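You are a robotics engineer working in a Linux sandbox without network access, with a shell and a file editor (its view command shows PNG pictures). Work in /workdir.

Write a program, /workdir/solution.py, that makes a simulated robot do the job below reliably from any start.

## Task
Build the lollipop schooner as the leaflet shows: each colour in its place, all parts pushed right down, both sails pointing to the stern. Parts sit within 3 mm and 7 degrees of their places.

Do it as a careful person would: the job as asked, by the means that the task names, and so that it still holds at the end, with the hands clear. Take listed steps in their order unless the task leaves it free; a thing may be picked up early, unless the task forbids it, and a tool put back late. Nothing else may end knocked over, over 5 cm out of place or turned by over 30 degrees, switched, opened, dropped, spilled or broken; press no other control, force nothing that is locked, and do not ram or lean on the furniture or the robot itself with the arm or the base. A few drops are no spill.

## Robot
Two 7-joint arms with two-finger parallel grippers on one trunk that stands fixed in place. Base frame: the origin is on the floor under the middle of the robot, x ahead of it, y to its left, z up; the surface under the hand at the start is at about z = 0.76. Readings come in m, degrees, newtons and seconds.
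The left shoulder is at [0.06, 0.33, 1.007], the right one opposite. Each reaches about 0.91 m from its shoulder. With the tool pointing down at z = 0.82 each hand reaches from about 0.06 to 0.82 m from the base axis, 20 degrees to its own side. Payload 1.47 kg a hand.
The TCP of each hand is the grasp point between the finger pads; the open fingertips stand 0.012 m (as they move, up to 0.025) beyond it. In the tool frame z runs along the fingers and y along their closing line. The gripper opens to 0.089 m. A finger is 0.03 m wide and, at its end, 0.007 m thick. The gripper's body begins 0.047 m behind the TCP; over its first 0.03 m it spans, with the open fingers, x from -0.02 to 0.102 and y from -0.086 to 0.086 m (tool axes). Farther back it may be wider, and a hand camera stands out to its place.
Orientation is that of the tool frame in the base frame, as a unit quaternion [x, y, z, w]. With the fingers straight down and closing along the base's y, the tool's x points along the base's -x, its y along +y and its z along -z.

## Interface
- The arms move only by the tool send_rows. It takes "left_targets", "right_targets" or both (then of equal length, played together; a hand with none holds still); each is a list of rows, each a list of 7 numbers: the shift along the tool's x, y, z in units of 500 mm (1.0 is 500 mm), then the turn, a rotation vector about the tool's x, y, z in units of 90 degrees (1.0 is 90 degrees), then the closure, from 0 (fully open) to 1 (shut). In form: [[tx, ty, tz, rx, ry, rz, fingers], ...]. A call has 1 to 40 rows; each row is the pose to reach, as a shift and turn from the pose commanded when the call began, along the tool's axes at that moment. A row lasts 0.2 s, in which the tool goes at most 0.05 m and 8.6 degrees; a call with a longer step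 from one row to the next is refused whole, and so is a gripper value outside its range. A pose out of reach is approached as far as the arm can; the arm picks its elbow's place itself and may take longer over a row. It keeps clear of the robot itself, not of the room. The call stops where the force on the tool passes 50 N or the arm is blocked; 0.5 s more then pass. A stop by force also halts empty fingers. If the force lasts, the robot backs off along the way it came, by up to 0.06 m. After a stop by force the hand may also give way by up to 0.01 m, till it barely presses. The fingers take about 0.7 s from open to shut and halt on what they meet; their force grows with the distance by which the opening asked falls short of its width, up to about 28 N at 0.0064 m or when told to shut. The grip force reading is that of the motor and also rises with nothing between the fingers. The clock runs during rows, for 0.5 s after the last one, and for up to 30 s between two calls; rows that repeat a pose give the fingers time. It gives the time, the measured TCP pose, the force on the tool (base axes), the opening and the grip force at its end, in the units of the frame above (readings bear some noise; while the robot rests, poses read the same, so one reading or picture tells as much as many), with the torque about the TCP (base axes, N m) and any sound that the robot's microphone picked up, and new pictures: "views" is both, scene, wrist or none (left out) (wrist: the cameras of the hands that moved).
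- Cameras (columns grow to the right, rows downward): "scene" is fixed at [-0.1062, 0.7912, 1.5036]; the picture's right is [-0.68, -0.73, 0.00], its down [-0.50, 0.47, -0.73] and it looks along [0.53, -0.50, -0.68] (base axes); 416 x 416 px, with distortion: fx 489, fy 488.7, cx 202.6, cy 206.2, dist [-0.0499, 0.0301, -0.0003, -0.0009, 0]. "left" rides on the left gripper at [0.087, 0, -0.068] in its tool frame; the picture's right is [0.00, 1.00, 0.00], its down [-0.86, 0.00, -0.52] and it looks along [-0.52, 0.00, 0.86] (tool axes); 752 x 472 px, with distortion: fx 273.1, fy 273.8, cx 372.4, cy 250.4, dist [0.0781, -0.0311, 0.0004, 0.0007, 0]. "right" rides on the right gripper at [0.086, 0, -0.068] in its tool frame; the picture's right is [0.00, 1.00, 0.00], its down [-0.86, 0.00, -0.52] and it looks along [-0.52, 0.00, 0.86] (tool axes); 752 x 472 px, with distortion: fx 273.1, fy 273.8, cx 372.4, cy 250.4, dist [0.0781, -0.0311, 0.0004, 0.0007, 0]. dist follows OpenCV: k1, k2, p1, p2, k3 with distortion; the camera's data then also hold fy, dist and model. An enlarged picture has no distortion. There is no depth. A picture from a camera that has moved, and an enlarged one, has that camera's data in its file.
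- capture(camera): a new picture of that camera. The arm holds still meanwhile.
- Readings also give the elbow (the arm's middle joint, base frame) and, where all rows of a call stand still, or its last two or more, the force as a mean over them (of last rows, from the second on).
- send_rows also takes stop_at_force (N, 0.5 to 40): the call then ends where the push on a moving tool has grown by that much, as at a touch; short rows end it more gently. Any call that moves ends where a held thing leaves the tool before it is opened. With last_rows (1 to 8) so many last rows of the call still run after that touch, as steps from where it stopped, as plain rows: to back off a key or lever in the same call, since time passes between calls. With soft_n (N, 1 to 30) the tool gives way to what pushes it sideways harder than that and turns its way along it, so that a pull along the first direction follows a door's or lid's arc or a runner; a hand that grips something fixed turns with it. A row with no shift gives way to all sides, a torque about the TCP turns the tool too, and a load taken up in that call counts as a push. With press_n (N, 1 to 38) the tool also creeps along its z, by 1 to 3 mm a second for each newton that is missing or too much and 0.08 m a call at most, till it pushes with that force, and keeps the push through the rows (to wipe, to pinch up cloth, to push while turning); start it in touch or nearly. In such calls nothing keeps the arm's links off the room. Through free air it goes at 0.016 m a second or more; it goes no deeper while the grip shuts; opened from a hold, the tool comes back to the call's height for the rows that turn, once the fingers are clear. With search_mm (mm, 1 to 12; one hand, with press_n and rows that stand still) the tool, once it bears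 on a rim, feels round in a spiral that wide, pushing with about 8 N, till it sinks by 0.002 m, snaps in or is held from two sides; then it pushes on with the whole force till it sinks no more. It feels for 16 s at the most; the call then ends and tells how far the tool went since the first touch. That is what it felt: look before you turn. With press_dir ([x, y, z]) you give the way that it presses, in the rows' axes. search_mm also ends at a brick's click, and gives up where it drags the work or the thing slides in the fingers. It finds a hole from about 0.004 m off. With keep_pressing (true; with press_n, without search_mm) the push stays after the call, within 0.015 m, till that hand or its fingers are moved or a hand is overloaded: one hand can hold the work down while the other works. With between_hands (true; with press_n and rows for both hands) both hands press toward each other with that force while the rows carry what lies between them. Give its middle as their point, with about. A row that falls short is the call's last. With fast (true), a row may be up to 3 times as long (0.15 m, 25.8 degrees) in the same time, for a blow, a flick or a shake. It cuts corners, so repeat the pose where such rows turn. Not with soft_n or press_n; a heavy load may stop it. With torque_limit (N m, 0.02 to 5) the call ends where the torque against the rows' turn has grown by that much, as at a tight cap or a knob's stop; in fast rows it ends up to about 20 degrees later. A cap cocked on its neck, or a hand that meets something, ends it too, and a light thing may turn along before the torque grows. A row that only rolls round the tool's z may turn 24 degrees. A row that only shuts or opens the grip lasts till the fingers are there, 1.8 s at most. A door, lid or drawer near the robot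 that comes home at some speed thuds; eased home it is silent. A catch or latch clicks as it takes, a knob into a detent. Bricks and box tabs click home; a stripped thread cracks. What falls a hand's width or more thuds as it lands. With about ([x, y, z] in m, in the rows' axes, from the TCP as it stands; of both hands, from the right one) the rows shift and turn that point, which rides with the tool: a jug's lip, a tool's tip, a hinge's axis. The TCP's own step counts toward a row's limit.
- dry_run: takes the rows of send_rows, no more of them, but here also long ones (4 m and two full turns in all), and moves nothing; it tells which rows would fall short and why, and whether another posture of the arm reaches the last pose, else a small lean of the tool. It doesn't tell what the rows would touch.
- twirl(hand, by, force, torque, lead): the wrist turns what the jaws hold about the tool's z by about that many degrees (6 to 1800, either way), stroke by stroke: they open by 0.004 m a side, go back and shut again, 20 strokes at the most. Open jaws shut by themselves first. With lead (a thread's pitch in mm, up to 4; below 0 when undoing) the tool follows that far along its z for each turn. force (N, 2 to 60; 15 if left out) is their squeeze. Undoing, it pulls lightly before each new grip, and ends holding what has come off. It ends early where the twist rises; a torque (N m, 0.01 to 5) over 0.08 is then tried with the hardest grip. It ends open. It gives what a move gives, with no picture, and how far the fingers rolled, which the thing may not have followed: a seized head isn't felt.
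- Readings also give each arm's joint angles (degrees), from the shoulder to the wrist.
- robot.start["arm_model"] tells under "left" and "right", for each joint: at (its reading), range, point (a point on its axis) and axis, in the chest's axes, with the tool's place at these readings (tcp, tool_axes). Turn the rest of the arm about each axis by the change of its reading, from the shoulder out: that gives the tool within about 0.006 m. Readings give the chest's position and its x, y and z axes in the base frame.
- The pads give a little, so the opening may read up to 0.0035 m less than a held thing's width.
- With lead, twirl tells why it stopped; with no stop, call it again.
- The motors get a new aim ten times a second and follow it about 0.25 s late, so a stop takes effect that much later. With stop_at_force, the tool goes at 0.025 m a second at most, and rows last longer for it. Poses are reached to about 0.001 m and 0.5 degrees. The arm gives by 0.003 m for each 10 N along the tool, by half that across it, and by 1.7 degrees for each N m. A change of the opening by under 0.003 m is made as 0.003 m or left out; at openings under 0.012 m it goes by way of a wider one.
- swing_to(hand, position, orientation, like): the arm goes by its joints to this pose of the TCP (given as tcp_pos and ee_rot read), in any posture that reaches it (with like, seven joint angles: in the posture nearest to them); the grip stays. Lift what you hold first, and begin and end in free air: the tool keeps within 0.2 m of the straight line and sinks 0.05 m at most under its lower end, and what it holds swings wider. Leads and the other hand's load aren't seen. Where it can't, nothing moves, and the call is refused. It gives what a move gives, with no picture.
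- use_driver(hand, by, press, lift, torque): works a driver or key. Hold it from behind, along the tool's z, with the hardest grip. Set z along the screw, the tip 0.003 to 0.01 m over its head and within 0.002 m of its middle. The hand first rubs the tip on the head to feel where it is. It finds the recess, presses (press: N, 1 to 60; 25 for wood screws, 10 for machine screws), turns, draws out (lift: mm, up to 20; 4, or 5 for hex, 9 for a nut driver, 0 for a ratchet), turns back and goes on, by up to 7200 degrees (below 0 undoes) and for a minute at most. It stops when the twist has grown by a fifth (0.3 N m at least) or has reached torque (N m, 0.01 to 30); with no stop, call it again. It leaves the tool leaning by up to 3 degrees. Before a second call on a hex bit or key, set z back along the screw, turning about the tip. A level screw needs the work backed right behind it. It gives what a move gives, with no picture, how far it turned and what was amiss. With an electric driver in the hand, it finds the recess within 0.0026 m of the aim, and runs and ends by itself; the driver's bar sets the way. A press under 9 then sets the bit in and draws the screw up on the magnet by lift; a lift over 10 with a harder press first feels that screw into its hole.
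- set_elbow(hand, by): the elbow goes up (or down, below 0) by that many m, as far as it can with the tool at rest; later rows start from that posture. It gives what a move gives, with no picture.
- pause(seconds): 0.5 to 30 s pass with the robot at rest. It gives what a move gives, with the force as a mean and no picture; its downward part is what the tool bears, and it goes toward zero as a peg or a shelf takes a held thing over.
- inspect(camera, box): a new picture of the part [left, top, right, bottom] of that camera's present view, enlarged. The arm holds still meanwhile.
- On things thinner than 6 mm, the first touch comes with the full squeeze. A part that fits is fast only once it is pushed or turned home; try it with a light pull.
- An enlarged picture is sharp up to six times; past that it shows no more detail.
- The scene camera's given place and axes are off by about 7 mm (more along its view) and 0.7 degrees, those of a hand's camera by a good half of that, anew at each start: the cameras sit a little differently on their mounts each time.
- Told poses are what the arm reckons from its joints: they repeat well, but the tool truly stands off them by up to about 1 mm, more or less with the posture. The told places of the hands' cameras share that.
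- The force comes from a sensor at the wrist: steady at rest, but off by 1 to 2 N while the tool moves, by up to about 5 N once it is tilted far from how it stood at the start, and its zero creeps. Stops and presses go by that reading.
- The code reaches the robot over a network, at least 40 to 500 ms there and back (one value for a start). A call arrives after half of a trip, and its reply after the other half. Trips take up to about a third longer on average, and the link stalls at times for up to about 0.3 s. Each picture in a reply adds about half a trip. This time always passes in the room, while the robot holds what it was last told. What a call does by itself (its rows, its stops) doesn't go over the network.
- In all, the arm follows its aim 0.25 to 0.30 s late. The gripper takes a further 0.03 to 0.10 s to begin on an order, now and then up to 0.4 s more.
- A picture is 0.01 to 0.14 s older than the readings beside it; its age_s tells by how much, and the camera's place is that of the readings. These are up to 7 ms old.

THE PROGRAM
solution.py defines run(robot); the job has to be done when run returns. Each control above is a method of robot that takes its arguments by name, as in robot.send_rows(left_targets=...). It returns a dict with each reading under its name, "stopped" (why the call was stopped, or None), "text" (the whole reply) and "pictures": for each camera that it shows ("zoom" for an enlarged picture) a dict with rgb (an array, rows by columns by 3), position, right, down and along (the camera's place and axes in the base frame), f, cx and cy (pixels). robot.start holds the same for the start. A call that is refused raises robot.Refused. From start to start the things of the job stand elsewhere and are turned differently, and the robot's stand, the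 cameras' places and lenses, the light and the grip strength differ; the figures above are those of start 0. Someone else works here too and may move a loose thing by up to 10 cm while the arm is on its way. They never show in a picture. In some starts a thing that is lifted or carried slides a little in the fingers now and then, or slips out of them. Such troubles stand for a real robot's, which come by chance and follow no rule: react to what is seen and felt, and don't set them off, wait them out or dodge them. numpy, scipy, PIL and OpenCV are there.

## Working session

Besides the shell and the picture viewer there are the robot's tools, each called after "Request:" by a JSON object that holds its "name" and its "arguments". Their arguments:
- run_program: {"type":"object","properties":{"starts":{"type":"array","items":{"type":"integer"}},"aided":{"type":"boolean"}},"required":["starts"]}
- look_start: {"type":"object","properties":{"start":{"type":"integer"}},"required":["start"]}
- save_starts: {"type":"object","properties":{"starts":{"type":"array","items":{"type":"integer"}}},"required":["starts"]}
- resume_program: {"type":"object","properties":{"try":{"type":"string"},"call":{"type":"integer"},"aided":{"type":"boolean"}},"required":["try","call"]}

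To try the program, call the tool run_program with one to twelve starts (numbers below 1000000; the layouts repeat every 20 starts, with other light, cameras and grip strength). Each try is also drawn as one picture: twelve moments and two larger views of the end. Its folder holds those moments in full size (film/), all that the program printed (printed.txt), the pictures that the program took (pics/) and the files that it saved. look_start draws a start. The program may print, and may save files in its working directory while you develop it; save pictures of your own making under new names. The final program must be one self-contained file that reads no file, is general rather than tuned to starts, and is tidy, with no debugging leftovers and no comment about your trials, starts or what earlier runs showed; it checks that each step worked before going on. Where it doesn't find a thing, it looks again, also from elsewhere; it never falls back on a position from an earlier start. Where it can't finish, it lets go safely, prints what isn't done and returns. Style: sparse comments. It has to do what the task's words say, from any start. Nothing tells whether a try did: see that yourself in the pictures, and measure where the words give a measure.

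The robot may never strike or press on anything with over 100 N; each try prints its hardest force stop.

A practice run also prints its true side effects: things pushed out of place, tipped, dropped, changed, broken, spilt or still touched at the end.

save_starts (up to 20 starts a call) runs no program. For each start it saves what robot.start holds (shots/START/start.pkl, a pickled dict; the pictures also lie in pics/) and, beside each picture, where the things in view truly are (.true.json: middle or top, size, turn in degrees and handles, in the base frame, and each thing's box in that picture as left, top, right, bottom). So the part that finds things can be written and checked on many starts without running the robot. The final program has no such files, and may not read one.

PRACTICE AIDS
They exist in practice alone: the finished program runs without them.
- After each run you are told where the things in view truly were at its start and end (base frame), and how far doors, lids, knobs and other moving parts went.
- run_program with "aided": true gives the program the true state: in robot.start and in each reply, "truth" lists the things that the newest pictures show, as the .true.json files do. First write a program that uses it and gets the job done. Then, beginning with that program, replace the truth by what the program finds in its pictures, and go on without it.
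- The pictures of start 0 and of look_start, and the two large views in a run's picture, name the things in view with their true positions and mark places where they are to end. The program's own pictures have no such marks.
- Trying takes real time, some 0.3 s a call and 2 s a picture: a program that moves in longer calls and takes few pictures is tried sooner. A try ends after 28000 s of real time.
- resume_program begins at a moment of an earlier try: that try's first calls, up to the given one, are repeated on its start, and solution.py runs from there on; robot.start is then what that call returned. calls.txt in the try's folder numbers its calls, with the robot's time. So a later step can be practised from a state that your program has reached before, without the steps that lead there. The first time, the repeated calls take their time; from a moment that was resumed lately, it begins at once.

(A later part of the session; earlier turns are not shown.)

```bash
cd /workdir; cat src/i_plan.py
```

```text
# ---------------------------------------------------------------- choosing how to hold a part

# Closing direction; width, middle and reach of the faces gripped, and spacing of the pinches (mm); a cost.
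PATCHES = {
    'rudder': [(Y, 14, (-6, 0, 8), 19, 3, 0), (Y, 6, (-29, 0, -24), 14, 3, 0.6),
               (X, 38, (-6, 0, 8), 8, 2, 0.3), (X, 24, (-29, 0, -30), 8, 2, 0)],
    'cabin': [(Y, 42, (0, 0, 24), 27, 4, 0), (X, 54, (0, 0, 24), 21, 4, 0.3)],
    'lifebuoy': [(level(a), 40, (0, 0, 0), 5, 3, 0) for a in range(0, 90, 15)] + [(Z, 12, (15, 0, 0), 6, 4, 1.5)],
    'mast': [(Y, 10, (0, 0, 97), 52, 6, 0), (Y, 16, (0, 0, 22), 22, 5, 0)],
    'lollipop': [(level(90, rise), 26, (0, 0, 0), 3, 3, rise / 40 - 1.5) for rise in (0, 25, 50)],
    'sail': [(Y, 3.4, (-40, 0, 42), 42, 6, 0), (Y, 18, (0, 0, 25), 25, 5, 0.3), (Z, 50, (0, 0, 25), 9, 3, 1.5)],
    'pennant': [(level(a), 14, (0, 0, 10), 10, 3, abs(a - 90) / 100) for a in (60, 90, 120)]
    + [(Y, 2, (-23, 0, 10), 16, 3, 0.8), (Z, 21, (0, 0, 10.5), 7, 3, 1)]}
GAPE, STANDOFF = 10 * MM, 0.055

Pinches = collections.namedtuple('Pinches', 'tools widths costs families')
Choice = collections.namedtuple('Choice', 'cost arm width tool poses')


def symmetries(kind):
    """The turns that leave the part looking the same."""
    count = 24 if SHAPES[kind].round else {'cabin': 2, 'lifebuoy': 4}.get(kind, 1)
    turns = [turn(Z, 360 * k / count) for k in range(count)]
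    return np.array(turns + [T @ turn(X, 180) for T in turns if kind == 'lifebuoy'])


def nearest_like(kind, goal, T):
    """The pose that is as good as `goal` and turned least from T."""
    if SHAPES[kind].round:
        return frame(goal[:3, 3], goal[:3, 2], T[:3, 1])
    return min(goal @ symmetries(kind), key=lambda G: gap(G, T)[1])


@functools.cache
def pinches_of(kind):
    """Tool poses, in the part's frame, at which the pads get a good hold on it."""
    def plane(half, spacing):
        count = int(half / spacing)
        return spacing * MM * np.mgrid[-count:count + 1, 0:1, -count:count + 1].reshape(3, -1).T

    shape, rows = SHAPES[kind], []
    surface = np.vstack([shape.skin[:, :3], shape.cloud])
    margin = (5 if shape.round else 1.5) * MM
    for number, (closing, width, middle, reach, spacing, cost) in enumerate(PATCHES[kind.split()[-1]]):
        base, width = frame(np.array(middle) * MM, X if closing[2] else -Z, closing), width * MM
        patch, spots = plane(reach, max(1, spacing - 3)), plane(1.2 * reach + 15, spacing) + MM * Z
        patch = patch[np.max([shape.distance(apply(base, patch + s * Y * width / 2), 0.01) for s in (-1, 1)], 0) < 0.35 * MM]
        proud = apply(inv(base), surface)
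        proud = proud[np.abs(np.abs(proud[:, 1]) - width / 2 - 0.0117) < 0.011] * [1, 0, 1]
        proud = proud[thin_out(proud, 1.5 * MM)]
        for degrees in range(0, 181 if shape.round and not closing[2] else 360, 15):
            R = turn(Y, degrees)
            inner, outer = (points @ R[:3, :3] - spots[:, None] for points in (patch, proud))
            clash = ((np.abs(outer[..., 0]) < 0.0155 + margin) & (outer[..., 2] < margin)).any(1)
            covered = (np.abs(inner[..., 0]) < 0.0138) & (np.abs(inner[..., 2] + 0.0195) < 0.018) & ~clash[:, None]
            for k in np.flatnonzero(covered.any(1)):
                points = inner[k, covered[k]]
                size, (x, _, z), contact = norm(points.std(0)) / MM, points.mean(0), apply(base, patch[covered[k]].mean(0))
                if size > 2.1 and z > -0.022 and (abs(x) < 0.005 or (abs(x) < 0.011 and z > -0.009)):
                    price = cost + 7 / size ** 2 + 15 * abs(x) - 1.5 * MM / z + 8 * norm(contact[:2])
                    rows += [(base @ R @ pose(spots[k] - tip_reach(width) * Z) @ turn(Z, flip), width, price,
                              (number, degrees, flip, contact[2] // 0.025)) for flip in (0, 180)]
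    tools, widths, costs, families = map(np.array, zip(*rows))
    return Pinches(tools, widths, costs, np.unique(families, axis=0, return_inverse=True)[1].ravel())


def pinch_of(arm):
    return Pinches(inv(arm.grip)[None], np.array([arm.pinch]), np.zeros(1), np.zeros(1, int))


def fingertips(width):
    return np.array(box((-0.0155, 0.0155), width / 2 * np.array([-1, -1, 1, 1]) + [-0.007, 0, 0, 0.007], (tip_reach(width),)))


class Site:
    """A pose at which a hand is to take or leave a part, and what each pinch would cost there.

    The part comes or goes over a vertical stretch `lift`, or more if clutter is near. It may be let go up to `slack` too high.
    """

    def __init__(self, arms, part, T, pinches, lift, slack=None, margin=2 * MM):
        self.arms, self.room, self.pinches, self.lift, self.margin = arms, arms[0].room, pinches, lift, margin
        while 0 < self.lift < 0.13 and self.room.clearance(part.shape, shifted(T, self.lift * Z)[None], [])[0] < 4 * MM:
            self.lift += 0.01
        self.gape = 5 * margin
        self.things = [t for t in self.room.things if t is not part]
        self.part, self.leaving = Thing(part.kind, T), slack is not None
        self.poses = poses = T @ symmetries(part.kind) @ pinches.tools[:, None]
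        tilt = angle(poses[..., :3, 2], -Z)
        cost = np.where(tilt < 100, (tilt / 65) ** 2, np.inf)
        for D in (inv(mishap) @ poses for mishap in self.room.mishaps):
            cost += 2.5 * np.exp(-(norm(D[..., :3, 3], axis=2) / 0.02) ** 2 - 4 * (4 - np.trace(D, 0, 2, 3)))
        relief = Relief(self.room, self.things, T[:3, 3], 0.26)
        for width in np.unique(pinches.widths):
            k = np.isfinite(cost) & (pinches.widths == width)[:, None]
            tips = np.vstack([fingertips(width), fingertips(width + self.gape)])
            short = np.maximum(0, 0.9 * margin - relief.height_over(apply(poses[k], tips)).min(1))
            cost[k] += np.where(short > (slack or 1.5 * MM), np.inf, 60 * short)
            poses[k] = moved(poses[k], short[:, None] * Z)
        k = np.isfinite(cost)
        keys = np.round(poses[k][:, :3, :3] * 20 + 0.123).reshape(-1, 9) @ 41.0 ** np.arange(9)
        self.rough, self.attitude = cost, np.full(cost.shape, -1)
        _, firsts, self.attitude[k] = np.unique(keys, return_index=True, return_inverse=True)
        self.strain = np.array([[0.4 * arm.chain.postures(P, 10)[1].min(initial=np.inf) for P in poses[k][firsts]] + [np.inf]
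                                for arm in arms])
        self.tried = np.zeros(self.strain.shape, bool)
        self.extra = np.full(cost.shape, np.nan)
        self.doubt = np.zeros((pinches.families.max() + 1, cost.shape[1]))

    def costs(self):
        extra = np.where(np.isnan(self.extra), self.doubt[self.pinches.families], self.extra)
        return self.rough + self.strain[:, self.attitude] + extra

    def crowding(self, poses, width):
        """What it costs that the hand comes near other things, shut and lifting or open and backing off."""
        shut, wide = hand_shape(round(width, 4)), hand_shape(round(width + self.gape, 4))
        stages = [(wide, -share * STANDOFF * poses[:, :3, 2], 1 + 3 * share) for share in (0, 0.35, 0.7, 1)]
        stages += [(shut, share * self.lift * Z, 1 + share) for share in (0, 0.3, 0.6, 1)]
        room, things = np.full(len(poses), 0.008), self.things + [self.arms[0].realm, self.arms[0].other.realm]
        for shape, shifts, need in stages:
            k = room >= self.margin
            P = moved(poses, shifts)[k]
            room[k] = np.minimum(room[k], self.room.clearance(shape, P, things, 0.008 * need) / need + 0.5 * MM)
        k = room >= self.margin
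        room[k] *= clearance(wide, poses[k], [self.part], 0.002) > 0.0003
        return np.where(room >= self.margin, 0.003 / np.maximum(room, self.margin) - 0.375, np.inf)

    def check(self, a, i, j):
        """The true costs of arms a with pinches i in their symmetric forms j."""
        new, attitudes = np.isnan(self.extra[i, j]), self.attitude[i, j]
        for width in np.unique(self.pinches.widths[i[new]]):
            k = new & (self.pinches.widths[i] == width)
            self.extra[i[k], j[k]] = extra = self.crowding(self.poses[i[k], j[k]], width)
            np.add.at(self.doubt, (self.pinches.families[i[k]], j[k]), np.where(np.isinf(extra), 0.1, 0.15))
        for k in np.flatnonzero(np.isfinite(self.extra[i, j])):
            key = a[k], attitudes[k]
            if not self.tried[key]:
                self.tried[key] = True
                self.strain[key] = 0.4 * self.approach(self.arms[a[k]], self.poses[i[k], j[k]])[1]
        return self.rough[i, j] + self.strain[a, attitudes] + self.extra[i, j]

    def approach(self, arm, T, near=None):
        """A posture from which the arm can do its straight moves round the tool pose T, and its cost."""
        stops = [backed(T, STANDOFF), T, shifted(T, self.lift * Z)]
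        first, *others = stops[::-1] if self.leaving else stops
        return arm.posture(first, self.things + [arm.foot, arm.other.realm], others, near)

    def widest(self, arm):
        """How much the hand can open where it stands."""
        for gape in (GAPE, 0.7 * GAPE):
            if clearance(arm.hand(width=arm.pinch + gape).shape, arm.T[None], self.things)[0] > MM:
                return gape
        return self.gape

    def handy(self, arm):
        """For the one pinch that the arm has: the best posture to begin from."""
        j = np.flatnonzero(np.isfinite(self.costs()[0, 0]))
        costs = self.check(0 * j, 0 * j, j)
        options = [(cost, *self.approach(arm, self.poses[0, k], arm.q)) for cost, k in zip(costs, j) if np.isfinite(cost)]
        return min(options, key=lambda o: o[0] + 0.3 * o[2], default=(0, None))[1]


def choose(pinches, sites, wanted=25, rounds=30):
    """Ways to serve all the sites with one pinch, cheapest first."""
    arms, found = sites[0].arms, []
    spent = np.zeros((len(arms), len(pinches.costs)))
    for turn_ in range(rounds):
        costs = [site.costs() for site in sites]
        total = spent + pinches.costs + sum(c.min(2) for c in costs) - RNG.gumbel(0, 0.2, spent.shape)
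        order = np.argsort(total, axis=None)[:40 + 6 * turn_]
        a, i = np.unravel_index(order[np.isfinite(total.flat[order])], total.shape)
        if not len(i) or (len(found) >= wanted and turn_ > 2):
            break
        variants = [c[a, i].argmin(1) for c in costs]
        total = pinches.costs[i] + sum(site.check(a, i, j) for site, j in zip(sites, variants))
        for k in np.flatnonzero(np.isfinite(total)):
            spent[a[k], pinches.families == pinches.families[i[k]]] += 0.3
            spent[a[k], i[k]] = np.inf
            found.append(Choice(total[k], arms[a[k]], pinches.widths[i[k]], pinches.tools[i[k]],
                                [site.poses[i[k], j[k]] for site, j in zip(sites, variants)]))
    return sorted(found, key=lambda choice: choice.cost)


def varied(choices):
    """The choices in order of cost, but with like ones put off."""
    counts, ranked = collections.Counter(), []
    for c in choices:
        key = (c.arm.side, c.width, *np.round(c.tool[:3, 2] * 2), *np.round(apply(c.tool, 0.024 * Z) / 0.008))
        ranked.append((c.cost + 1.5 * counts[key], c))
        counts[key] += 1
    return [c for _, c in sorted(ranked, key=lambda o: o[0])]


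def reachable(choice, sites):
    return all(site.approach(choice.arm, T)[0] is not None for site, T in zip(sites, choice.poses))


def handover_room(tools, width, held, held_width):
    """How near the taking hand, at each of the tool poses, comes to the giving one."""
    wide, giver = hand_shape(round(width + GAPE, 4)), Thing('hand', held, hand_shape(round(held_width, 4)))
    opened = [Thing('hand', backed(held, d), hand_shape(round(held_width + GAPE, 4))) for d in (0, 0.02)]
    room = clearance(wide, tools, [giver], 0.008)
    for shape, shift, things in ((hand_shape(round(width, 4)), 0, opened), (wide, 0.02, [giver]), (wide, STANDOFF, [giver])):
        k = room > 0
        room[k] = np.minimum(room[k], clearance(shape, moved(tools[k], -shift * tools[k, :3, 2]), things, 0.008))
    return room


class Handover(Site):
    """The other hand as a site: it holds the part with tool pose `held`. Poses are in the part's frame."""

    def __init__(self, target, giver, held, held_width):
        self.arms, self.pinches, self.held, self.held_width = target.arms, target.pinches, held, held_width
        self.poses, self.margin = symmetries(target.part.kind) @ self.pinches.tools[:, None], target.margin + 0.8 * MM
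        apart = angle(self.poses[..., :3, 2], held[:3, 2])
        self.rough = np.where(apart > 55, (apart / 100 - 1) ** 2, np.inf)
        self.strain = np.array([[np.inf if arm is giver else 0] for arm in self.arms])
        self.attitude, self.tried = np.zeros(apart.shape, int), np.ones(self.strain.shape, bool)
        self.extra, self.doubt = np.full(apart.shape, np.nan), np.zeros(target.doubt.shape)

    def crowding(self, poses, width):
        room = handover_room(poses, width, self.held, self.held_width)
        return np.where(room > self.margin, 0.006 / np.maximum(room, MM) - 0.75, np.inf)


def handovers(target, giver, part, held, held_width):
    """Yields choices for the other hand that serve the target, with the postures in which the hands meet."""
    if 'lollipop' in part.kind:  # It breaks between two hands.
        return
    for choice in choose(target.pinches, [target, Handover(target, giver, held, held_width)], 8, 14)[:8]:
        if postures := reachable(choice, [target]) and meeting(giver, part, held, choice.poses[1]):
            yield choice, postures


def meeting(giver, part, held, tool):
    """Postures in which one arm holds the part out and the other stands ready to take it."""
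    taker, room = giver.other, giver.room
    things = [t for t in room.things if t is not part] + [giver.foot, taker.foot]
    a, b = held[:3, 2], tool[:3, 2]
    middle = frame((held[:3, 3] + tool[:3, 3]) / 2, a + b - 0.05 * (held[:3, 0] + tool[:3, 0]), a - b)
    across = unit(taker.chain.shoulder - giver.chain.shoulder)
    options = []
    for _ in range(150):
        spot = RNG.uniform([room.front + 0.09, -0.2, room.table + 0.12], [room.front + 0.2, 0.3, room.table + 0.33])
        spot[0] = max(spot[0], 0.36)
        T = frame(spot, -Z, across) @ twist(np.r_[0, 0, 0, RNG.normal(0, [0.3, 0.4, 0.5])]) @ inv(middle)
        cost = sum(arm.chain.postures(T @ G, 10)[1].min(initial=np.inf) for arm, G in ((giver, held), (taker, tool)))
        options.append((cost + 8 * spot[2], T))
    for cost, T in sorted((o for o in options if np.isfinite(o[0])), key=lambda o: o[0])[:25]:
        stops = [[T @ G, backed(T @ G, STANDOFF)] for G in (held, tool)]
        if min(room.clearance(hand_shape(0.04), np.concatenate(stops), things, 0.03).min(),
               room.clearance(part.shape, T[None], things, 0.03)[0]) < 0.025:
            continue
        give = giver.posture(stops[0][0], things + [taker.realm], stops[0][1:], giver.q)[0]
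        if give is not None:
            take = taker.posture(stops[1][1], things + giver.body(give)[:-1], stops[1][:1], taker.q)[0]
            if take is not None and arms_apart(giver, give, stops[0], take, stops[1]):
                return give, take
    return None


def arms_apart(giver, give, giving, take, taking):
    """Whether each arm keeps off the other's hand while the taker closes in and the giver backs off."""
    taker = giver.other
    giver_at, giver_back = giver.chain.track(np.array(giving), [give] * 2)[0]
    taker_at, taker_back = taker.chain.track(np.array(taking), [take] * 2)[0]
    return all(min(giver.link_clearance([a], taker.body(b))[0], taker.link_clearance([b], giver.body(a))[0]) > MARGIN / 3
               for a, b in ((giver_at, taker_back), (giver_at, taker_at), (giver_back, taker_at)))


def free_space(room, part, poses):
    """For each pose of the lying part, in what share of the ways it could slide without meeting anything."""
    others = [t for t in room.things if t is not part]
    free, total = np.ones((8, len(poses)), bool), 0
    for distance in (4, 9, 15, 23):
        slid = np.array([moved(poses, MM * (distance * level(a) + 3 * Z)) for a in range(0, 360, 45)])[free]
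        on_table = apply(slid, [part.shape.middle])[:, 0, 0] > room.front
        free[free] = (room.clearance(part.shape, slid, others, MM) > 0) & on_table
        total = total + free.mean(0) / 4
    return total


def access(room, part, shifts):
    """For each shift of the lying part, how freely a hand could then get at it (0 to 1)."""
    pinches, others = pinches_of(part.kind), [t for t in room.things if t is not part]
    i, j = (RNG.integers(count, size=3000) for count in (len(pinches.tools), len(symmetries(part.kind))))
    tools, widths = part.T @ symmetries(part.kind)[j] @ pinches.tools[i], pinches.widths[i]
    floor, count = apply(part.T, part.shape.corners)[:, 2].min(), np.zeros(len(shifts))
    ways = [(T, w) for T, w in zip(tools, widths) if angle(T[:3, 2], -Z) < 40 and apply(T, fingertips(w))[:, 2].min() > floor]
    for T, width in ways[:24]:
        poses = moved(np.tile(T, (len(shifts), 1, 1)), shifts + 2 * MM * Z)
        count += room.clearance(hand_shape(round(width + GAPE, 4)), poses, others, 3 * MM) > 2 * MM
    return 1 - np.exp(-count / 4)


def resting_places(room, part, downs):
    """Poses in which the part touches a free, flat spot with one of its directions `downs` down, the best first."""
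    model, centre = Model(part.kind), np.array([room.front + 0.2, part.middle[1] / 2 + 0.05, 0])
    poses = np.array([pose(centre + RNG.uniform(-1, 1, 3) * [0.15, 0.45, 0]) @ turn(Z, RNG.uniform(0, 360))
                      @ aligning(down, -Z) @ pose(-model.centre) for down in RNG.choice(downs, 1500)])
    relief, points = Relief(room, room.things, centre, 0.6), apply(poses, model.rim)
    poses = moved(poses, -relief.height_over(points).min(1)[:, None] * Z)
    ground = -relief.height_over(round_about(points, 0.008).reshape(len(poses), -1, 3) * [1, 1, 0])
    flat = (np.ptp(ground, axis=1) < MM) & (ground[:, 0] < room.table + 0.012) & (points[..., 0].min(1) > room.front + 0.04)
    poses = poses[flat & (room.depth(points).max(1) < -0.04)][:120]
    merit = free_space(room, part, poses)
    cost = norm(poses[:, :2, 3] - part.middle[:2], axis=1) - 4 * merit - 0.5 * poses[:, 2, 2]
    cost += 12 * np.maximum(room.depth(poses[:, :3, 3]), -0.13)
    return poses[merit > 0.7][np.argsort(cost[merit > 0.7])]


def tools_behind(part, shift):
    """Poses of the shut fingers just behind the part, their costs and the stroke that pushes it by `shift`."""
    hand, centre, heights = hand_shape(0), apply(part.T, Model(part.kind).centre), apply(part.T, part.shape.corners)[:, 2]
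    way, rises, tools, costs = unit(shift), np.arange(1, min(np.ptp(heights) / MM - 2, 24), 1.5), [], []
    for rise, aside, lean, yaw in itertools.product(rises, (0, 6, -6), (0, 20), range(0, 360, 90)):
        tip = frame(np.r_[centre[:2], heights.min() + (rise + lean / 8) * MM], -Z, way) @ turn(X, lean)
        tools.append(tip @ pose([aside * MM, 0, -tip_reach(0)]) @ turn(Z, yaw))
        costs.append(rise / 12 + abs(aside) / 10 + lean / 60 + (yaw % 180) / 200)
    k = clearance(hand, np.array(tools), [part], MM) <= 0
    tools, back = np.array(tools)[k], np.zeros((k.sum(), 1))
    for step in (part.shape.radius + 0.03) / 2 ** np.arange(1, 8):
        back += step * (clearance(hand, moved(tools, -(back + step) * way), [part], 3 * MM) < 2 * MM)[:, None]
    return moved(tools, -(back + step) * way), np.array(costs)[k], shift + 3 * MM * way


def tools_on_top(part, shift):
    """The same for fingers that rest on a lollipop's ball and roll it."""
    upright, tools, costs = frame(part.T[:3, 3], -Z, np.cross(-Z, shift)), [], []
    on_ball = pose([0.013 - norm(shift), 0, -BALL / 2 - tip_reach(0)])
    for lean, tilt, yaw in itertools.product((0, -10, -20), (0, 12, -12), (0, 180)):
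        tools.append(upright @ turn(Y, lean) @ turn(X, tilt) @ on_ball @ turn(Z, yaw))
        costs.append(abs(lean) / 30 + abs(tilt) / 20)
    return np.array(tools), np.array(costs), 2 * shift


def ways_to_push(arms, part):
    """Yields an arm, its posture, its pose at the part, a stroke that takes that into the open, and whether it rolls."""
    room, others = arms[0].room, [t for t in arms[0].room.things if t is not part]
    shifts = np.array([d * MM * level(a) for d in (6, 9, 12, 17, 24, 34, 48, 68, 96) for a in range(0, 360, 15)])
    here = np.tile(part.T, (len(shifts), 1, 1))
    slides = [moved(here, share * shifts + 3 * MM * Z) for share in np.arange(1, 8) / 7]
    clear = np.all([room.clearance(part.shape, poses, others, MM) > 0 for poses in slides], 0)
    clear &= shifts[:, 0] > min(room.front + 0.015 - part.middle[0], -0.1 * MM)
    shifts, here = shifts[clear], here[clear]
    merit = free_space(room, part, moved(here, shifts)) + 0.7 * access(room, part, shifts) - 3 * norm(shifts, axis=1)
    merit += RNG.normal(0, 0.03, len(shifts))
    options = [(m, shift, False) for m, shift in zip(merit, shifts) if norm(shift) > 0.01]
    for m, shift in zip(merit, shifts) if 'lollipop' in part.kind else []:
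        if norm(shift) < 0.025 and (along := abs(unit(shift) @ part.T[:3, 2])) < 0.6:
            options.append((m + 0.4 - 0.3 * along, shift, True))
    for _, shift, rolls in sorted(options, key=lambda o: -o[0]):
        tools, costs, stroke = (tools_on_top if rolls else tools_behind)(part, shift)
        gaps = np.full(len(tools), 4 * MM)
        for d in (*np.linspace(0, stroke, 4 + int(norm(stroke) / 0.025)), 0.025 * Z, 0.05 * Z, stroke + 0.025 * Z, stroke + 0.05 * Z):
            k = gaps > 1.2 * MM
            gaps[k] = np.minimum(gaps[k], room.clearance(hand_shape(0), moved(tools[k], d), others, 4 * MM))
        k = gaps > 1.2 * MM
        for T in tools[k][np.argsort((costs - gaps / (3 * MM))[k])][:20]:
            things, through = others + [arm.foot for arm in arms], [T, shifted(T, stroke)]
            ways = [(*arm.posture(shifted(T, 0.05 * Z), things + [arm.other.realm], through, arm.q), arm) for arm in arms]
            q, _, arm = min(ways, key=lambda o: o[1])
            if q is not None:
                yield arm, q, T, stroke, rolls
```

```bash
cd /workdir; cat src/f_arm.py; cat src/zdev.py
```

```text
# ---------------------------------------------------------------- arms

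SPAN, BALL = 0.0888, 26 * MM
LINK_RADII = np.array([0.085, 0.08, 0.08, 0.09, 0.065, 0.06, 0.06, 0.06, 0.07, 0.055])
MARGIN = 0.012


class Arm:
    def __init__(self, robot, side, room):
        self.robot, self.side, self.room = robot, side, room
        start = robot.start
        self.chain = Chain(start['arm_model'][side], pose(start['chest position'], np.transpose(start['chest axes'])))
        self.other = self.load = self.grip = self.pinch = None
        self.berth = 3.2
        self.foot = Thing('stand', pose(self.chain.shoulder), Shape([Piece(rod(100, -300, 0, sides=12), ANY, True)], 60))
        self.realm = Thing('stand', self.foot.T, Shape([Piece(rod(120, -300, 330, sides=12), ANY, True)], 60))
        self.read(start)
        self.closure = float(np.clip(1 - self.width / SPAN, 0, 1))
        self.lens = start['pictures'][side]
        self.told_mount = self.mount = inv(self.T) @ camera_pose(self.lens)
        self.balance = np.ones(3, np.float32)

    def read(self, reply, expected=None):
        told = pose(reply[self.side + '_tcp_pos'], Rotation.from_quat(reply[self.side + '_ee_rot']).as_matrix())
        as_expected = expected is not None and np.less(gap(told, expected), (1.5 * MM, 0.4)).all()
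        self.T = expected if as_expected else told
        self.q = np.radians(reply[self.side + '_joint angles'])
        self.width = reply[self.side + '_gripper_width']
        self.force, self.squeeze = np.array(reply[self.side + '_ft_force']), reply[self.side + '_finger_force']
        self.carry()

    def carry(self):
        if self.load:
            self.load.T = self.T @ self.grip

    def hold(self, thing):
        self.load, self.grip = thing, thing and inv(self.T) @ thing.T

    # -------- what is in the way

    def links(self, points, axes):
        """Centres of the balls that cover the arm."""
        shoulder, upper, wrist = points[:, 1], points[:, 2], points[:, 5]
        forearm = [wrist - d * self.chain.signs[4] * axes[:, 4] for d in (0.32, 0.24, 0.16, 0.08)]
        return np.stack([shoulder, (shoulder + upper) / 2, upper, points[:, 3], *forearm, wrist, points[:, 6]], 1)

    def hand(self, T=None, width=None):
        width = self.width if width is None else width
        return Thing('hand', self.T if T is None else T, hand_shape(round(max(width, 0), 4)), self.berth)

    def body(self, q=None, width=None):
        T, points, axes = self.chain.forward(self.q if q is None else q)
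        balls = [Thing('arm', pose(c), ball_shape(r), self.berth) for c, r in zip(self.links(points, axes)[0], LINK_RADII)]
        return balls + [self.hand(None if q is None else T[0], width)]

    def link_clearance(self, q, things):
        centres = self.links(*self.chain.forward(q)[1:])[:, 2:]
        gaps = [(t.distance(centres, 0.1 + 0.02 * t.berth) - LINK_RADII[2:]) / t.berth for t in things]
        return np.min([self.room.ground(centres) - LINK_RADII[2:], *gaps], (0, 2))

    def obstacles(self):
        return [t for t in self.room.things if t is not self.load] + self.other.body() + [self.foot, self.other.foot]

    def clearance(self, q, things):
        T = self.chain.forward(q)[0]
        gaps = [self.room.clearance(self.hand().shape, T, things), self.link_clearance(q, things)]
        if self.load:
            gaps.append(self.room.clearance(self.load.shape, T @ self.grip, things))
        return np.min(gaps, 0)

    def posture(self, T, things, through=(), near=None):
        """A posture at T from which the poses `through` can be reached in straight lines, and its cost."""
        Q, cost = self.chain.postures(T)
        if near is not None:
            cost = cost + ((Q - near) ** 2) @ [0.12, 0.1, 0.12, 0.1, 0.12, 0.1, 0.03]
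        order = np.argsort(cost)[:60]
        if len(order):
            order = order[self.link_clearance(Q[order], things) > MARGIN + 3 * MM][:24:2]
        if len(order):
            Q, cost = Q[order], cost[order]
            for target in through:
                ends, ok = self.chain.track(np.tile(target, (len(Q), 1, 1)), Q)
                ok &= self.link_clearance(ends, things) > MARGIN / 2
                cost = cost + np.where(ok, np.maximum(0, self.chain.strain(ends) - self.chain.strain(Q)), np.inf)
            if np.isfinite(cost.min()):
                return Q[cost.argmin()], cost.min()
        return (None, np.inf) if near is None else self.posture(T, things, through)

    def passable(self, a, b, things, choosy):
        """Whether the way between two postures has room, the more the farther it is from its ends."""
        T = self.chain.forward(np.linspace(a, b, 9))[0]
        if choosy and self.load and T[:, 0, 3].min() < min(self.room.front + 0.04, T[0, 0, 3] - 0.01, T[-1, 0, 3] - 0.01):
            return False
        length = norm(np.diff(apply(T, [[0, 0, 0.12], [0.11, 0, -0.08], [0, 0, -0.25]]), axis=0), axis=2).max(1).sum()
        share = np.linspace(0, 1, int(length / 0.015) + 2)
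        gaps = self.clearance(a + share[:, None] * (b - a), things)
        first, last = gaps[[0, -1]] - 0.2 * np.abs(gaps[[0, -1]])
        quick, slow = (np.minimum(first + slope * share * length, last + slope * (1 - share) * length)
                       for slope in (0.15, 0.04 if choosy else 0.015))
        return (gaps >= np.minimum(quick, np.clip(slow, MARGIN / (2 if choosy else 3), MARGIN))).all()

    def waypoints(self, goal, things, count=90):
        """Postures straight over and behind both ends of a move, and random ones with room round them."""
        ends = self.chain.forward([self.q, goal])[0]
        exits = np.array([shifted(T, d * way) for T in ends for way in (Z, -T[:3, 2]) for d in (0.04, 0.08, 0.13, 0.19)])
        share = np.clip(RNG.uniform(-0.3, 1.3, (count, 1)), 0, 1)
        seeds = self.q + share * (goal - self.q) + RNG.normal(size=(count, 7)) * (0.08 + 1.2 * share * (1 - share))
        poses = self.chain.forward(seeds)[0]
        shifts = RNG.random((count, 1)) * (ends[0, :3, 3] + share * (ends[1] - ends[0])[:3, 3] - poses[:, :3, 3])
        shifts += RNG.uniform(0.03, 0.28, (count, 1)) * (Z + 0.35 * RNG.normal(size=(count, 3)))
        Q = self.chain.track(np.vstack([exits, moved(poses, shifts)]), np.vstack([np.repeat([self.q, goal], 8, 0), seeds]))[0]
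        need = np.where(np.arange(len(Q)) < len(exits), 0.8 * self.clearance([self.q, goal], things).min(), np.inf)
        return Q[np.isfinite(self.chain.strain(Q)) & (self.clearance(Q, things) > np.clip(need, 2 * MM, 1.3 * MARGIN))]

    def route(self, goal):
        """Postures that lead to the goal past everything; a load is kept over the table if it can be."""
        things = self.obstacles()
        if self.clearance([goal], things)[0] <= 0:
            return []
        if self.passable(self.q, goal, things, True):
            return [goal]
        for choosy in (True, False):
            nodes = np.vstack([self.q, goal, self.waypoints(goal, things)])
            marks = np.hstack([self.chain.forward(nodes)[0][:, :3, 3], 0.08 * nodes])
            lengths, known = norm(marks - marks[:, None], axis=2) ** 1.5 + 0.02, set()
            lengths[0, 1] = 0.01
            for _ in range(120):
                before, path = dijkstra(lengths, indices=0, return_predecessors=True)[1], [1]
                while path[0] > 0:
                    path.insert(0, before[path[0]])
                if path[0] < 0:
                    break
                for i, j in set(zip(path, path[1:])) - known:
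                    if not self.passable(nodes[i], nodes[j], things, choosy):
                        lengths[i, j] = lengths[j, i] = np.inf
                        break
                    known.add((i, j))
                else:
                    return nodes[path[1:]]
        return []

    # -------- moves

    def rows(self, poses, **options):
        """Sends the poses as rows; returns why the call was stopped, if it was."""
        steps = [inv(self.T) @ T for T in poses]
        rows = [[*(D[:3, 3] / 0.5).tolist(), *(rotvec(D[:3, :3]) * 2 / np.pi).tolist(), self.closure] for D in steps]
        reply = self.robot.send_rows(**{self.side + '_targets': rows}, **options)
        self.read(reply, None if reply['stopped'] or 'press_n' in options else poses[-1])
        return reply['stopped']

    def line(self, *stops, step=0.02, **options):
        poses = []
        for a, b in zip((self.T,) + stops, stops):
            shift, degrees = gap(a, b)
            count = int(max(shift / step, degrees / 6, degrees * 0.001 / step)) + 1
            poses += [blend(a, b, k / count) for k in range(1, count + 1)]
        poses.append(stops[-1])
        for k in range(0, len(poses), 40):
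            stopped = self.rows(poses[k:k + 40], **options)
            if stopped:
                return stopped
        return None

    def open(self, width):
        closure = float(np.clip(1 - width / SPAN, 0, 1))
        change = abs(closure - self.closure) * SPAN
        if 0.4 * MM < change < 3.2 * MM:
            self.open(width + 7 * MM)
        if change > 0.4 * MM:
            self.closure = closure
            if self.rows([self.T]):
                self.rows([self.T])

    def shut(self, width):
        """Grips something this wide: a lollipop's ball gently, all else firmly."""
        self.open(width - 2.8 * MM if width == BALL else 0)
        if not self.grasps(width):
            self.rows([self.T] * 3)
        return self.grasps(width)

    def grasps(self, width):
        return max(width - 4 * MM, 0.2 * width) < self.width < width + 2.5 * MM and self.squeeze > 1

    def swing(self, q, splits=0):
        """Goes straight through joint space, in pieces that the robot takes no detour for; says whether it got there."""
        poses = self.chain.forward(np.linspace(self.q, q, 15))[0]
        T, track = poses[-1], poses[:, :3, 3]
        sag = min(track[0, 2], track[-1, 2]) - track[:, 2].min()
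        bow = norm(track - np.linspace(track[0], track[-1], 15), axis=1).max()
        if splits < 4 and (np.abs(q - self.q).max() > (1.0 if self.load else 2.2) or sag > 0.035 or bow > 0.15):
            return self.swing((self.q + q) / 2, splits + 1) and self.swing(q, splits + 1)
        try:
            reply = self.robot.swing_to(hand=self.side, position=T[:3, 3].tolist(), like=np.degrees(q).tolist(),
                                        orientation=Rotation.from_matrix(T[:3, :3]).as_quat().tolist())
        except self.robot.Refused:
            if splits < 4:
                return self.swing((self.q + q) / 2, splits + 2) and self.swing(q, splits + 2)
            self.line(*poses[2::2], step=0.005, stop_at_force=8)
            return np.less(gap(self.T, T), (0.01, 3)).all() and np.abs(q - self.q).max() < 0.4
        self.read(reply)
        if reply['stopped']:
            raise Trouble(f'the {self.side} arm was stopped on its way')
        return True

    def back_out(self):
        """Leaves a tight spot by feel, in the direction with the most room; says whether it moved."""
        things = self.obstacles()
        if self.clearance([self.q], things)[0] > 2 * MM:
            return False
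        shifts = 0.05 * unit(np.vstack([Z, -self.T[:3, 2], Z + RNG.normal(size=(40, 3))]))
        poses = np.array([shifted(self.T, share * shift) for shift in shifts for share in (0.1, 0.25, 0.5, 0.75, 1)])
        Q, ok = self.chain.track(poses, np.tile(self.q, (len(poses), 1)))
        gaps = np.where(ok, self.clearance(Q, things), -1).reshape(len(shifts), -1)
        best = np.minimum(gaps, 5 * MM).sum(1).argmax()
        return gaps[best, -1] > 3 * MM and not self.line(shifted(self.T, shifts[best]), step=0.005, stop_at_force=5)

    def reach(self, q):
        """Goes to the posture if there is a clear way. Where the robot balks, the other arm gets a wider berth."""
        path = self.route(q)
        if not len(path) and self.back_out():
            path = self.route(q)
        if all(self.swing(via) for via in path):
            return len(path) > 0
        self.other.berth = min(self.other.berth + 0.4, 5)
        return False

    def travel(self, q):
        """Goes to the posture, with the other arm out of the way if need be."""
        ahead = self.body(q)
        if self.other.clearance([self.other.q], ahead)[0] > MARGIN and self.reach(q):
            return
        for via in (q, (self.q + q) / 2):
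            ahead += self.body(via)
            self.dismiss_other(ahead)
            if self.reach(q):
                return
        if not (self.park() and self.reach(q)):
            raise Trouble(f'no clear way for the {self.side} arm')

    def dismiss_other(self, keep_off=()):
        if not self.other.park(keep_off):
            self.park()
            self.other.park(keep_off)

    def bodies(self, poses):
        """The arm as it will stand at these tool poses, going there in straight lines."""
        Q = self.chain.track(np.array(poses), np.tile(self.q, (len(poses), 1)))[0]
        return [thing for q in Q for thing in self.body(q, self.width + 0.02)]

    def make_room(self, poses):
        ahead = self.bodies(poses)
        if self.other.clearance([self.other.q], ahead)[0] < MARGIN:
            self.other.park(ahead)

    def park(self, keep_off=()):
        """Goes to its own side, high over the table."""
        sign, things = np.sign(self.chain.shoulder[1]), self.obstacles() + list(keep_off)
        away = sign * self.T[1, 3] > 0.48 and self.T[2, 3] > self.room.table + 0.35
        if away and self.clearance([self.q], things)[0] > 1.5 * MARGIN:
            return True
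        for places in (((0.36, 0.62, 0.36), (0.36, 0.5, 0.36)), ((0.25, 0.76, 0.4), (0.34, 0.62, 0.5), (0.36, 0.3, 0.46))):
            poses = [frame([x, sign * y, self.room.table + z], -Z, level(a)) for x, y, z in places for a in range(0, 360, 60)]
            options = [self.posture(T, things, near=self.q) for T in poses]
            options = [o for o in options if o[0] is not None and self.clearance([o[0]], things)[0] > 1.3 * MARGIN]
            if any(self.reach(q) for q, _ in sorted(options, key=lambda o: o[1])[:3]):
                return True
        return False

    # -------- pictures

    def camera(self, T=None):
        T = self.T if T is None else T
        return Camera(self.lens, T @ self.mount, [self.hand(T)] + self.other.body())

    def picture(self, points=None):
        """The whole view, or the part of it that holds the points."""
        if points is None:
            picture = self.robot.capture(camera=self.side)['pictures'][self.side]
        else:
            size, local = self.camera().size, apply(inv(self.T @ self.mount), points)
            local = np.clip(local / np.maximum(local[:, 2:], 1e-3), -1.4, 1.4)
            uv = np.clip(cv2.projectPoints(local, 0 * Z, 0 * Z, *lens_of(self.lens))[0][:, 0], 0, size)
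            half = size / 2 * np.clip(((np.ptp(uv, axis=0) + 12) / size).max(), 1 / 6, 1)
            middle = np.clip((uv.min(0) + uv.max(0)) / 2, half, size - half)
            window = np.r_[middle - half, middle + half].astype(int).tolist()
            picture = self.robot.inspect(camera=self.side, box=window)['pictures']['zoom']
        self.T = camera_pose(picture) @ inv(self.told_mount)
        self.carry()
        return View(picture, self.T @ self.mount, [self.hand()] + self.other.body(), self)

    def viewpoints(self, target, distances, penalty):
        """Costs and tool poses for seeing the target, cheapest first; `penalty` rates directions from it to the camera."""
        options = []
        for rise, bearing in itertools.product((20, 32, 45, 58, 72), range(0, 360, 24)):
            way = level(bearing, rise)
            cost = penalty(way)
            for roll, aim in itertools.product(range(0, 360, 45), (-4, 18)) if cost < 6 else []:
                C = frame(target, -way, -Z) @ turn(Z, roll) @ turn(X, -aim) @ inv(self.mount)
                lean = (angle(C[:3, 2], -Z) / 60) ** 2
                for k, distance in enumerate(distances) if lean < 2 else []:
                    T = shifted(C, way * distance)
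                    if 0.25 < norm(T[:3, 3] - 0.25 * T[:3, 2] - self.chain.shoulder) < 0.66:
                        options.append((cost + 0.4 * k + lean + 2 * norm(T[:3, 3] - self.T[:3, 3]), T))
        return sorted(options, key=lambda o: o[0])

    def look_at(self, points, distances, penalty, hiders, keep_off=()):
        """Brings the camera to where it sees the points, if it can."""
        target, things = points.mean(0), self.obstacles() + list(keep_off)
        options = self.viewpoints(target, distances, penalty)

        def hidden(T):
            return 8 * (1 - self.camera(T).sees(points, hiders).mean())

        for _ in range(4):
            away, lowest, best = self.camera().eye - target, 12, None
            if 0.8 * min(distances) < norm(away) < 1.1 * max(distances) and self.clearance([self.q], things)[0] > MARGIN:
                lowest, best = min((lowest, best), (penalty(unit(away)) + hidden(self.T), self.q), key=lambda o: o[0])
            for k in range(0, len(options), 60):
                batch = [o for o in options[k:k + 60] if o[0] < lowest]
                if not batch:
                    break
                gaps = self.room.clearance(self.hand().shape, np.array([T for _, T in batch]), things)
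                for (cost, T), room in zip(batch, gaps):
                    if room > 0.018 and len(self.chain.postures(T, 15)[0]) and (cost := cost + hidden(T)) < lowest:
                        q, strain = self.posture(T, things, near=self.q)
                        if cost + 0.5 * strain < lowest:
                            lowest, best = cost + 0.5 * strain, q
            if best is None or best is self.q or self.reach(best):
                return best is not None
            barred = self.chain.forward(best)[0][0]
            options = [o for o in options if norm((backed(o[1], 0.1) - backed(barred, 0.1))[:3, 3]) > 0.14]
        return False


import pickle, time, traceback, sys, os
np.set_printoptions(precision=1,suppress=True,linewidth=200)
LOGF=open('log.txt','w',buffering=1); DEV=dict(n=0,t=0,depth=0,truth=[],fit=0,t0=time.time(),B=None,cpu=0)
os.makedirs('ov',exist_ok=True)
def log(*a): print(f"{DEV['n']:4d} {DEV['t']:5.0f} "+'  '*DEV['depth']+' '.join(map(str,a)),file=LOGF)
NAMES={'boat hull':'hull','red rudder':'rudder','white cabin':'cabin','small lifebuoy':'lifebuoy'}
class Spy:
    def __init__(s,r): s.r=r; s.start=r.start; s.Refused=r.Refused
    def __getattr__(s,k):
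        def f(**kw):
            DEV['n']+=1
            try: r=getattr(s.r,k)(**kw)
            except s.r.Refused as e: log('REFUSED',k,str(e)[:200]); raise
            DEV['t']=r.get('time',DEV['t'])
            if r.get('truth') and r.get('pictures'): DEV['truth']=r['truth']
            if r.get('stopped') or 'press_n' in kw: log('STOP',k,str(r.get('stopped'))[:150],{a:b for a,b in kw.items() if 'targets' not in a and a not in('like','position','orientation')})
            for l in r.get('text','').split('\n'):
                if any(w in l.lower() for w in ('click','thud','sound','heard','crack')): log('SOUND',l[:150])
            return r
        return f
def terr(t):
    c=[u for u in DEV['truth'] if NAMES.get(u['name'],u['name'])==t.kind]
    if not c: return ''
    u=min(c,key=lambda u:norm(t.middle-u['centre']))
    return f"err{(t.middle-u['centre'])*1e3} tilt {angle(t.T[:3,2],Z):.0f}/{u['tilt']}"
def overlay(view,things,scene):
    im=np.clip(view.rgb,0,255).astype('uint8')
    for t in things:
        P,n,c,_=outline(t,view,scene,2000)
        if len(P):
            for u in np.round(view.project(apply(t.T,P))[0]).astype(int): im[u[1]-1:u[1]+1,u[0]-1:u[0]+1]=(0,255,0)
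    return im
_fit=fit
def fit(priors,views,scene,*a,**k):
    before={t:t.T for t in priors}; _fit(priors,views,scene,*a,**k)
    who=sys._getframe(1).f_code.co_name
    if who=='refit': who=sys._getframe(2).f_code.co_name
    if who=='best': return
    DEV['fit']+=1
    for t in priors:
        d=t.middle-apply(before[t],t.shape.middle)
        log(f"fit{DEV['fit']} {who} {t.kind} sup {t.support:.2f}/{t.lines} moved{d*1e3} {gap(before[t],t.T)[1]:.1f}deg {terr(t)}")
    if who!='look_over':
        sc=list(priors)+[t for t in scene if t not in priors]
        ims=[cv2.resize(overlay(v,list(priors),sc),(752,472)) for v in views[:12]]
        ims+=[0*ims[0]]*(len(ims)%2*(len(ims)>1))
        cv2.imwrite(f"ov/{DEV['fit']:03d}_{who}.jpg",np.vstack([np.hstack(ims[i:i+2]) for i in range(0,len(ims),2)])[...,::-1])
def brief(a):
    if isinstance(a,Thing): return a.kind
    if isinstance(a,Arm): return a.side
    if isinstance(a,Place): return a.name
    if isinstance(a,Choice): return f"{a.arm.side} cost {a.cost:.1f} w{a.width*1e3:.0f} tilts {[round(angle(T[:3,2],-Z)) for T in a.poses]} at{a.tool[:3,3]*1e3}"
    if isinstance(a,(bool,np.bool_,str)) or a is None: return str(a)
    if isinstance(a,(float,int)): return f'{a:.3g}'
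    if isinstance(a,tuple): return ' '.join(map(brief,a))
    if isinstance(a,np.ndarray) and a.shape==(3,): return str(a*1e3)
    return ''
def dump():
    B=DEV['B']; th=[t for t in B.room.things if t.kind in SHAPES]
    pickle.dump(dict(things=[(t.kind,t.T) for t in th],inside=B.room.inside,walls=B.room.walls.astype('f2'),mishaps=B.room.mishaps,front=B.room.front,mounted={p.name:th.index(t) for p,t in B.mounted.items()},
        missing=[(t.kind,t.T) for t in B.missing],arms=[dict(q=a.q,T=a.T,width=a.width,closure=a.closure,pinch=a.pinch,grip=a.grip,mount=a.mount,balance=a.balance,load=th.index(a.load) if a.load else None) for a in B.arms]),open(f"state{DEV['n']}.pkl",'wb'))
def restore(B,f):
    S=pickle.load(open(f,'rb')); B.room.things=th=[Thing(*t) for t in S['things']]; B.room.inside,B.room.front=S['inside'],S['front']; B.room.walls=S.get('walls',B.room.walls)
    B.hull=th[0]; B.boards=th[1:3]; B.mounted={p:th[S['mounted'][p.name]] for p in PLACES if p.name in S['mounted']}; B.missing=[Thing(*t) for t in S['missing']]
    for a,d in zip(B.arms,S['arms']): a.__dict__.update(d); a.load=None if d['load'] is None else th[d['load']]
def trace(cls,name):
    f=getattr(cls,name,None)
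    if f is None: return
    def g(s,*a,**k):
        if cls is not Arm: DEV['B']=s
        log('>',name,brief(s) if cls is Arm else '',brief(a)); DEV['depth']+=1; c=time.process_time()
        try: r=f(s,*a,**k)
        except Trouble as e:
            if not hasattr(e,'logged'): log('TROUBLE',e); e.logged=1; dump()
            raise
        finally: DEV['depth']-=1
        x=''
        if name=='close_on': x=f"width {a[0].width*1e3:.1f}"
        if name=='lower': x=f"left {(a[0].T-a[2])[:3,3]*1e3} F{a[0].force} w{a[0].width*1e3:.1f}"
        if name=='verify': dump()
        if name=='verify' and a[-1] in s.mounted: e=s.error(a[-1],s.mounted[a[-1]]); x=f"high {e[0]*1e3:.1f} aside {e[1]*1e3:.1f} twist {e[2]:.1f} lean {e[3]:.1f}"
        if x or r is not None or time.process_time()-c>8: log('<',name,brief(r),x,f'cpu {time.process_time()-c:.0f}')
        return r
    setattr(cls,name,g)
for n_ in 'survey look_over find_again locate plan pick close_on pass_on insert lower let_go mount verify see_load recover set_down push free adjust check_all'.split(): trace(Builder,n_)
trace(Arm,'park')
_to=turn_over
def turn_over(t,*a):
    r=_to(t,*a)
    if r: log('FLIP',t.kind)
    return r
_shut=Arm.shut
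def shut(s,w):
    r=_shut(s,w)
    if not r: log('SHUT',s.width,s.squeeze)
    return r
Arm.shut=shut
_bo=Arm.back_out
def back_out(s):
    r=_bo(s); log('BACKOUT' if r else 'noroute',s.side); return r
Arm.back_out=back_out
class Cap(BaseException): pass
_attempt=Builder.attempt
def attempt(s,*a):
    if s.tries['trouble']>=DEV.get('cap',5) or time.time()-DEV['t0']>2600: log('CAP'); dump(); raise Cap()
    def guarded(*b):
        try: return a[0](*b)
        except Trouble: raise
        except Exception: log('CRASH',traceback.format_exc()); dump(); raise
    return _attempt(s,guarded,*a[1:])
Builder.attempt=attempt
def run(robot):
    try:
        if 'left' not in robot.start.get('pictures',{}) or 'right' not in robot.start['pictures']:
            robot.start['pictures']={c:robot.capture(camera=c)['pictures'][c] for c in ('left','right')}
        B=Builder(Spy(robot))
        if os.path.exists('/workdir/hook.py'): exec(open('/workdir/hook.py').read(),dict(globals(),B=B,robot=robot))
        else: B.build()
    except Cap: print('CAP')
    except BaseException: log(traceback.format_exc()); print(traceback.format_exc()[-600:])
    log('END real',round(time.time()-DEV['t0']),'cpu',round(time.process_time()))
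    print('calls',DEV['n'],'time',round(DEV['t']),'real',round(time.time()-DEV['t0']),'cpu',round(time.process_time()))
```

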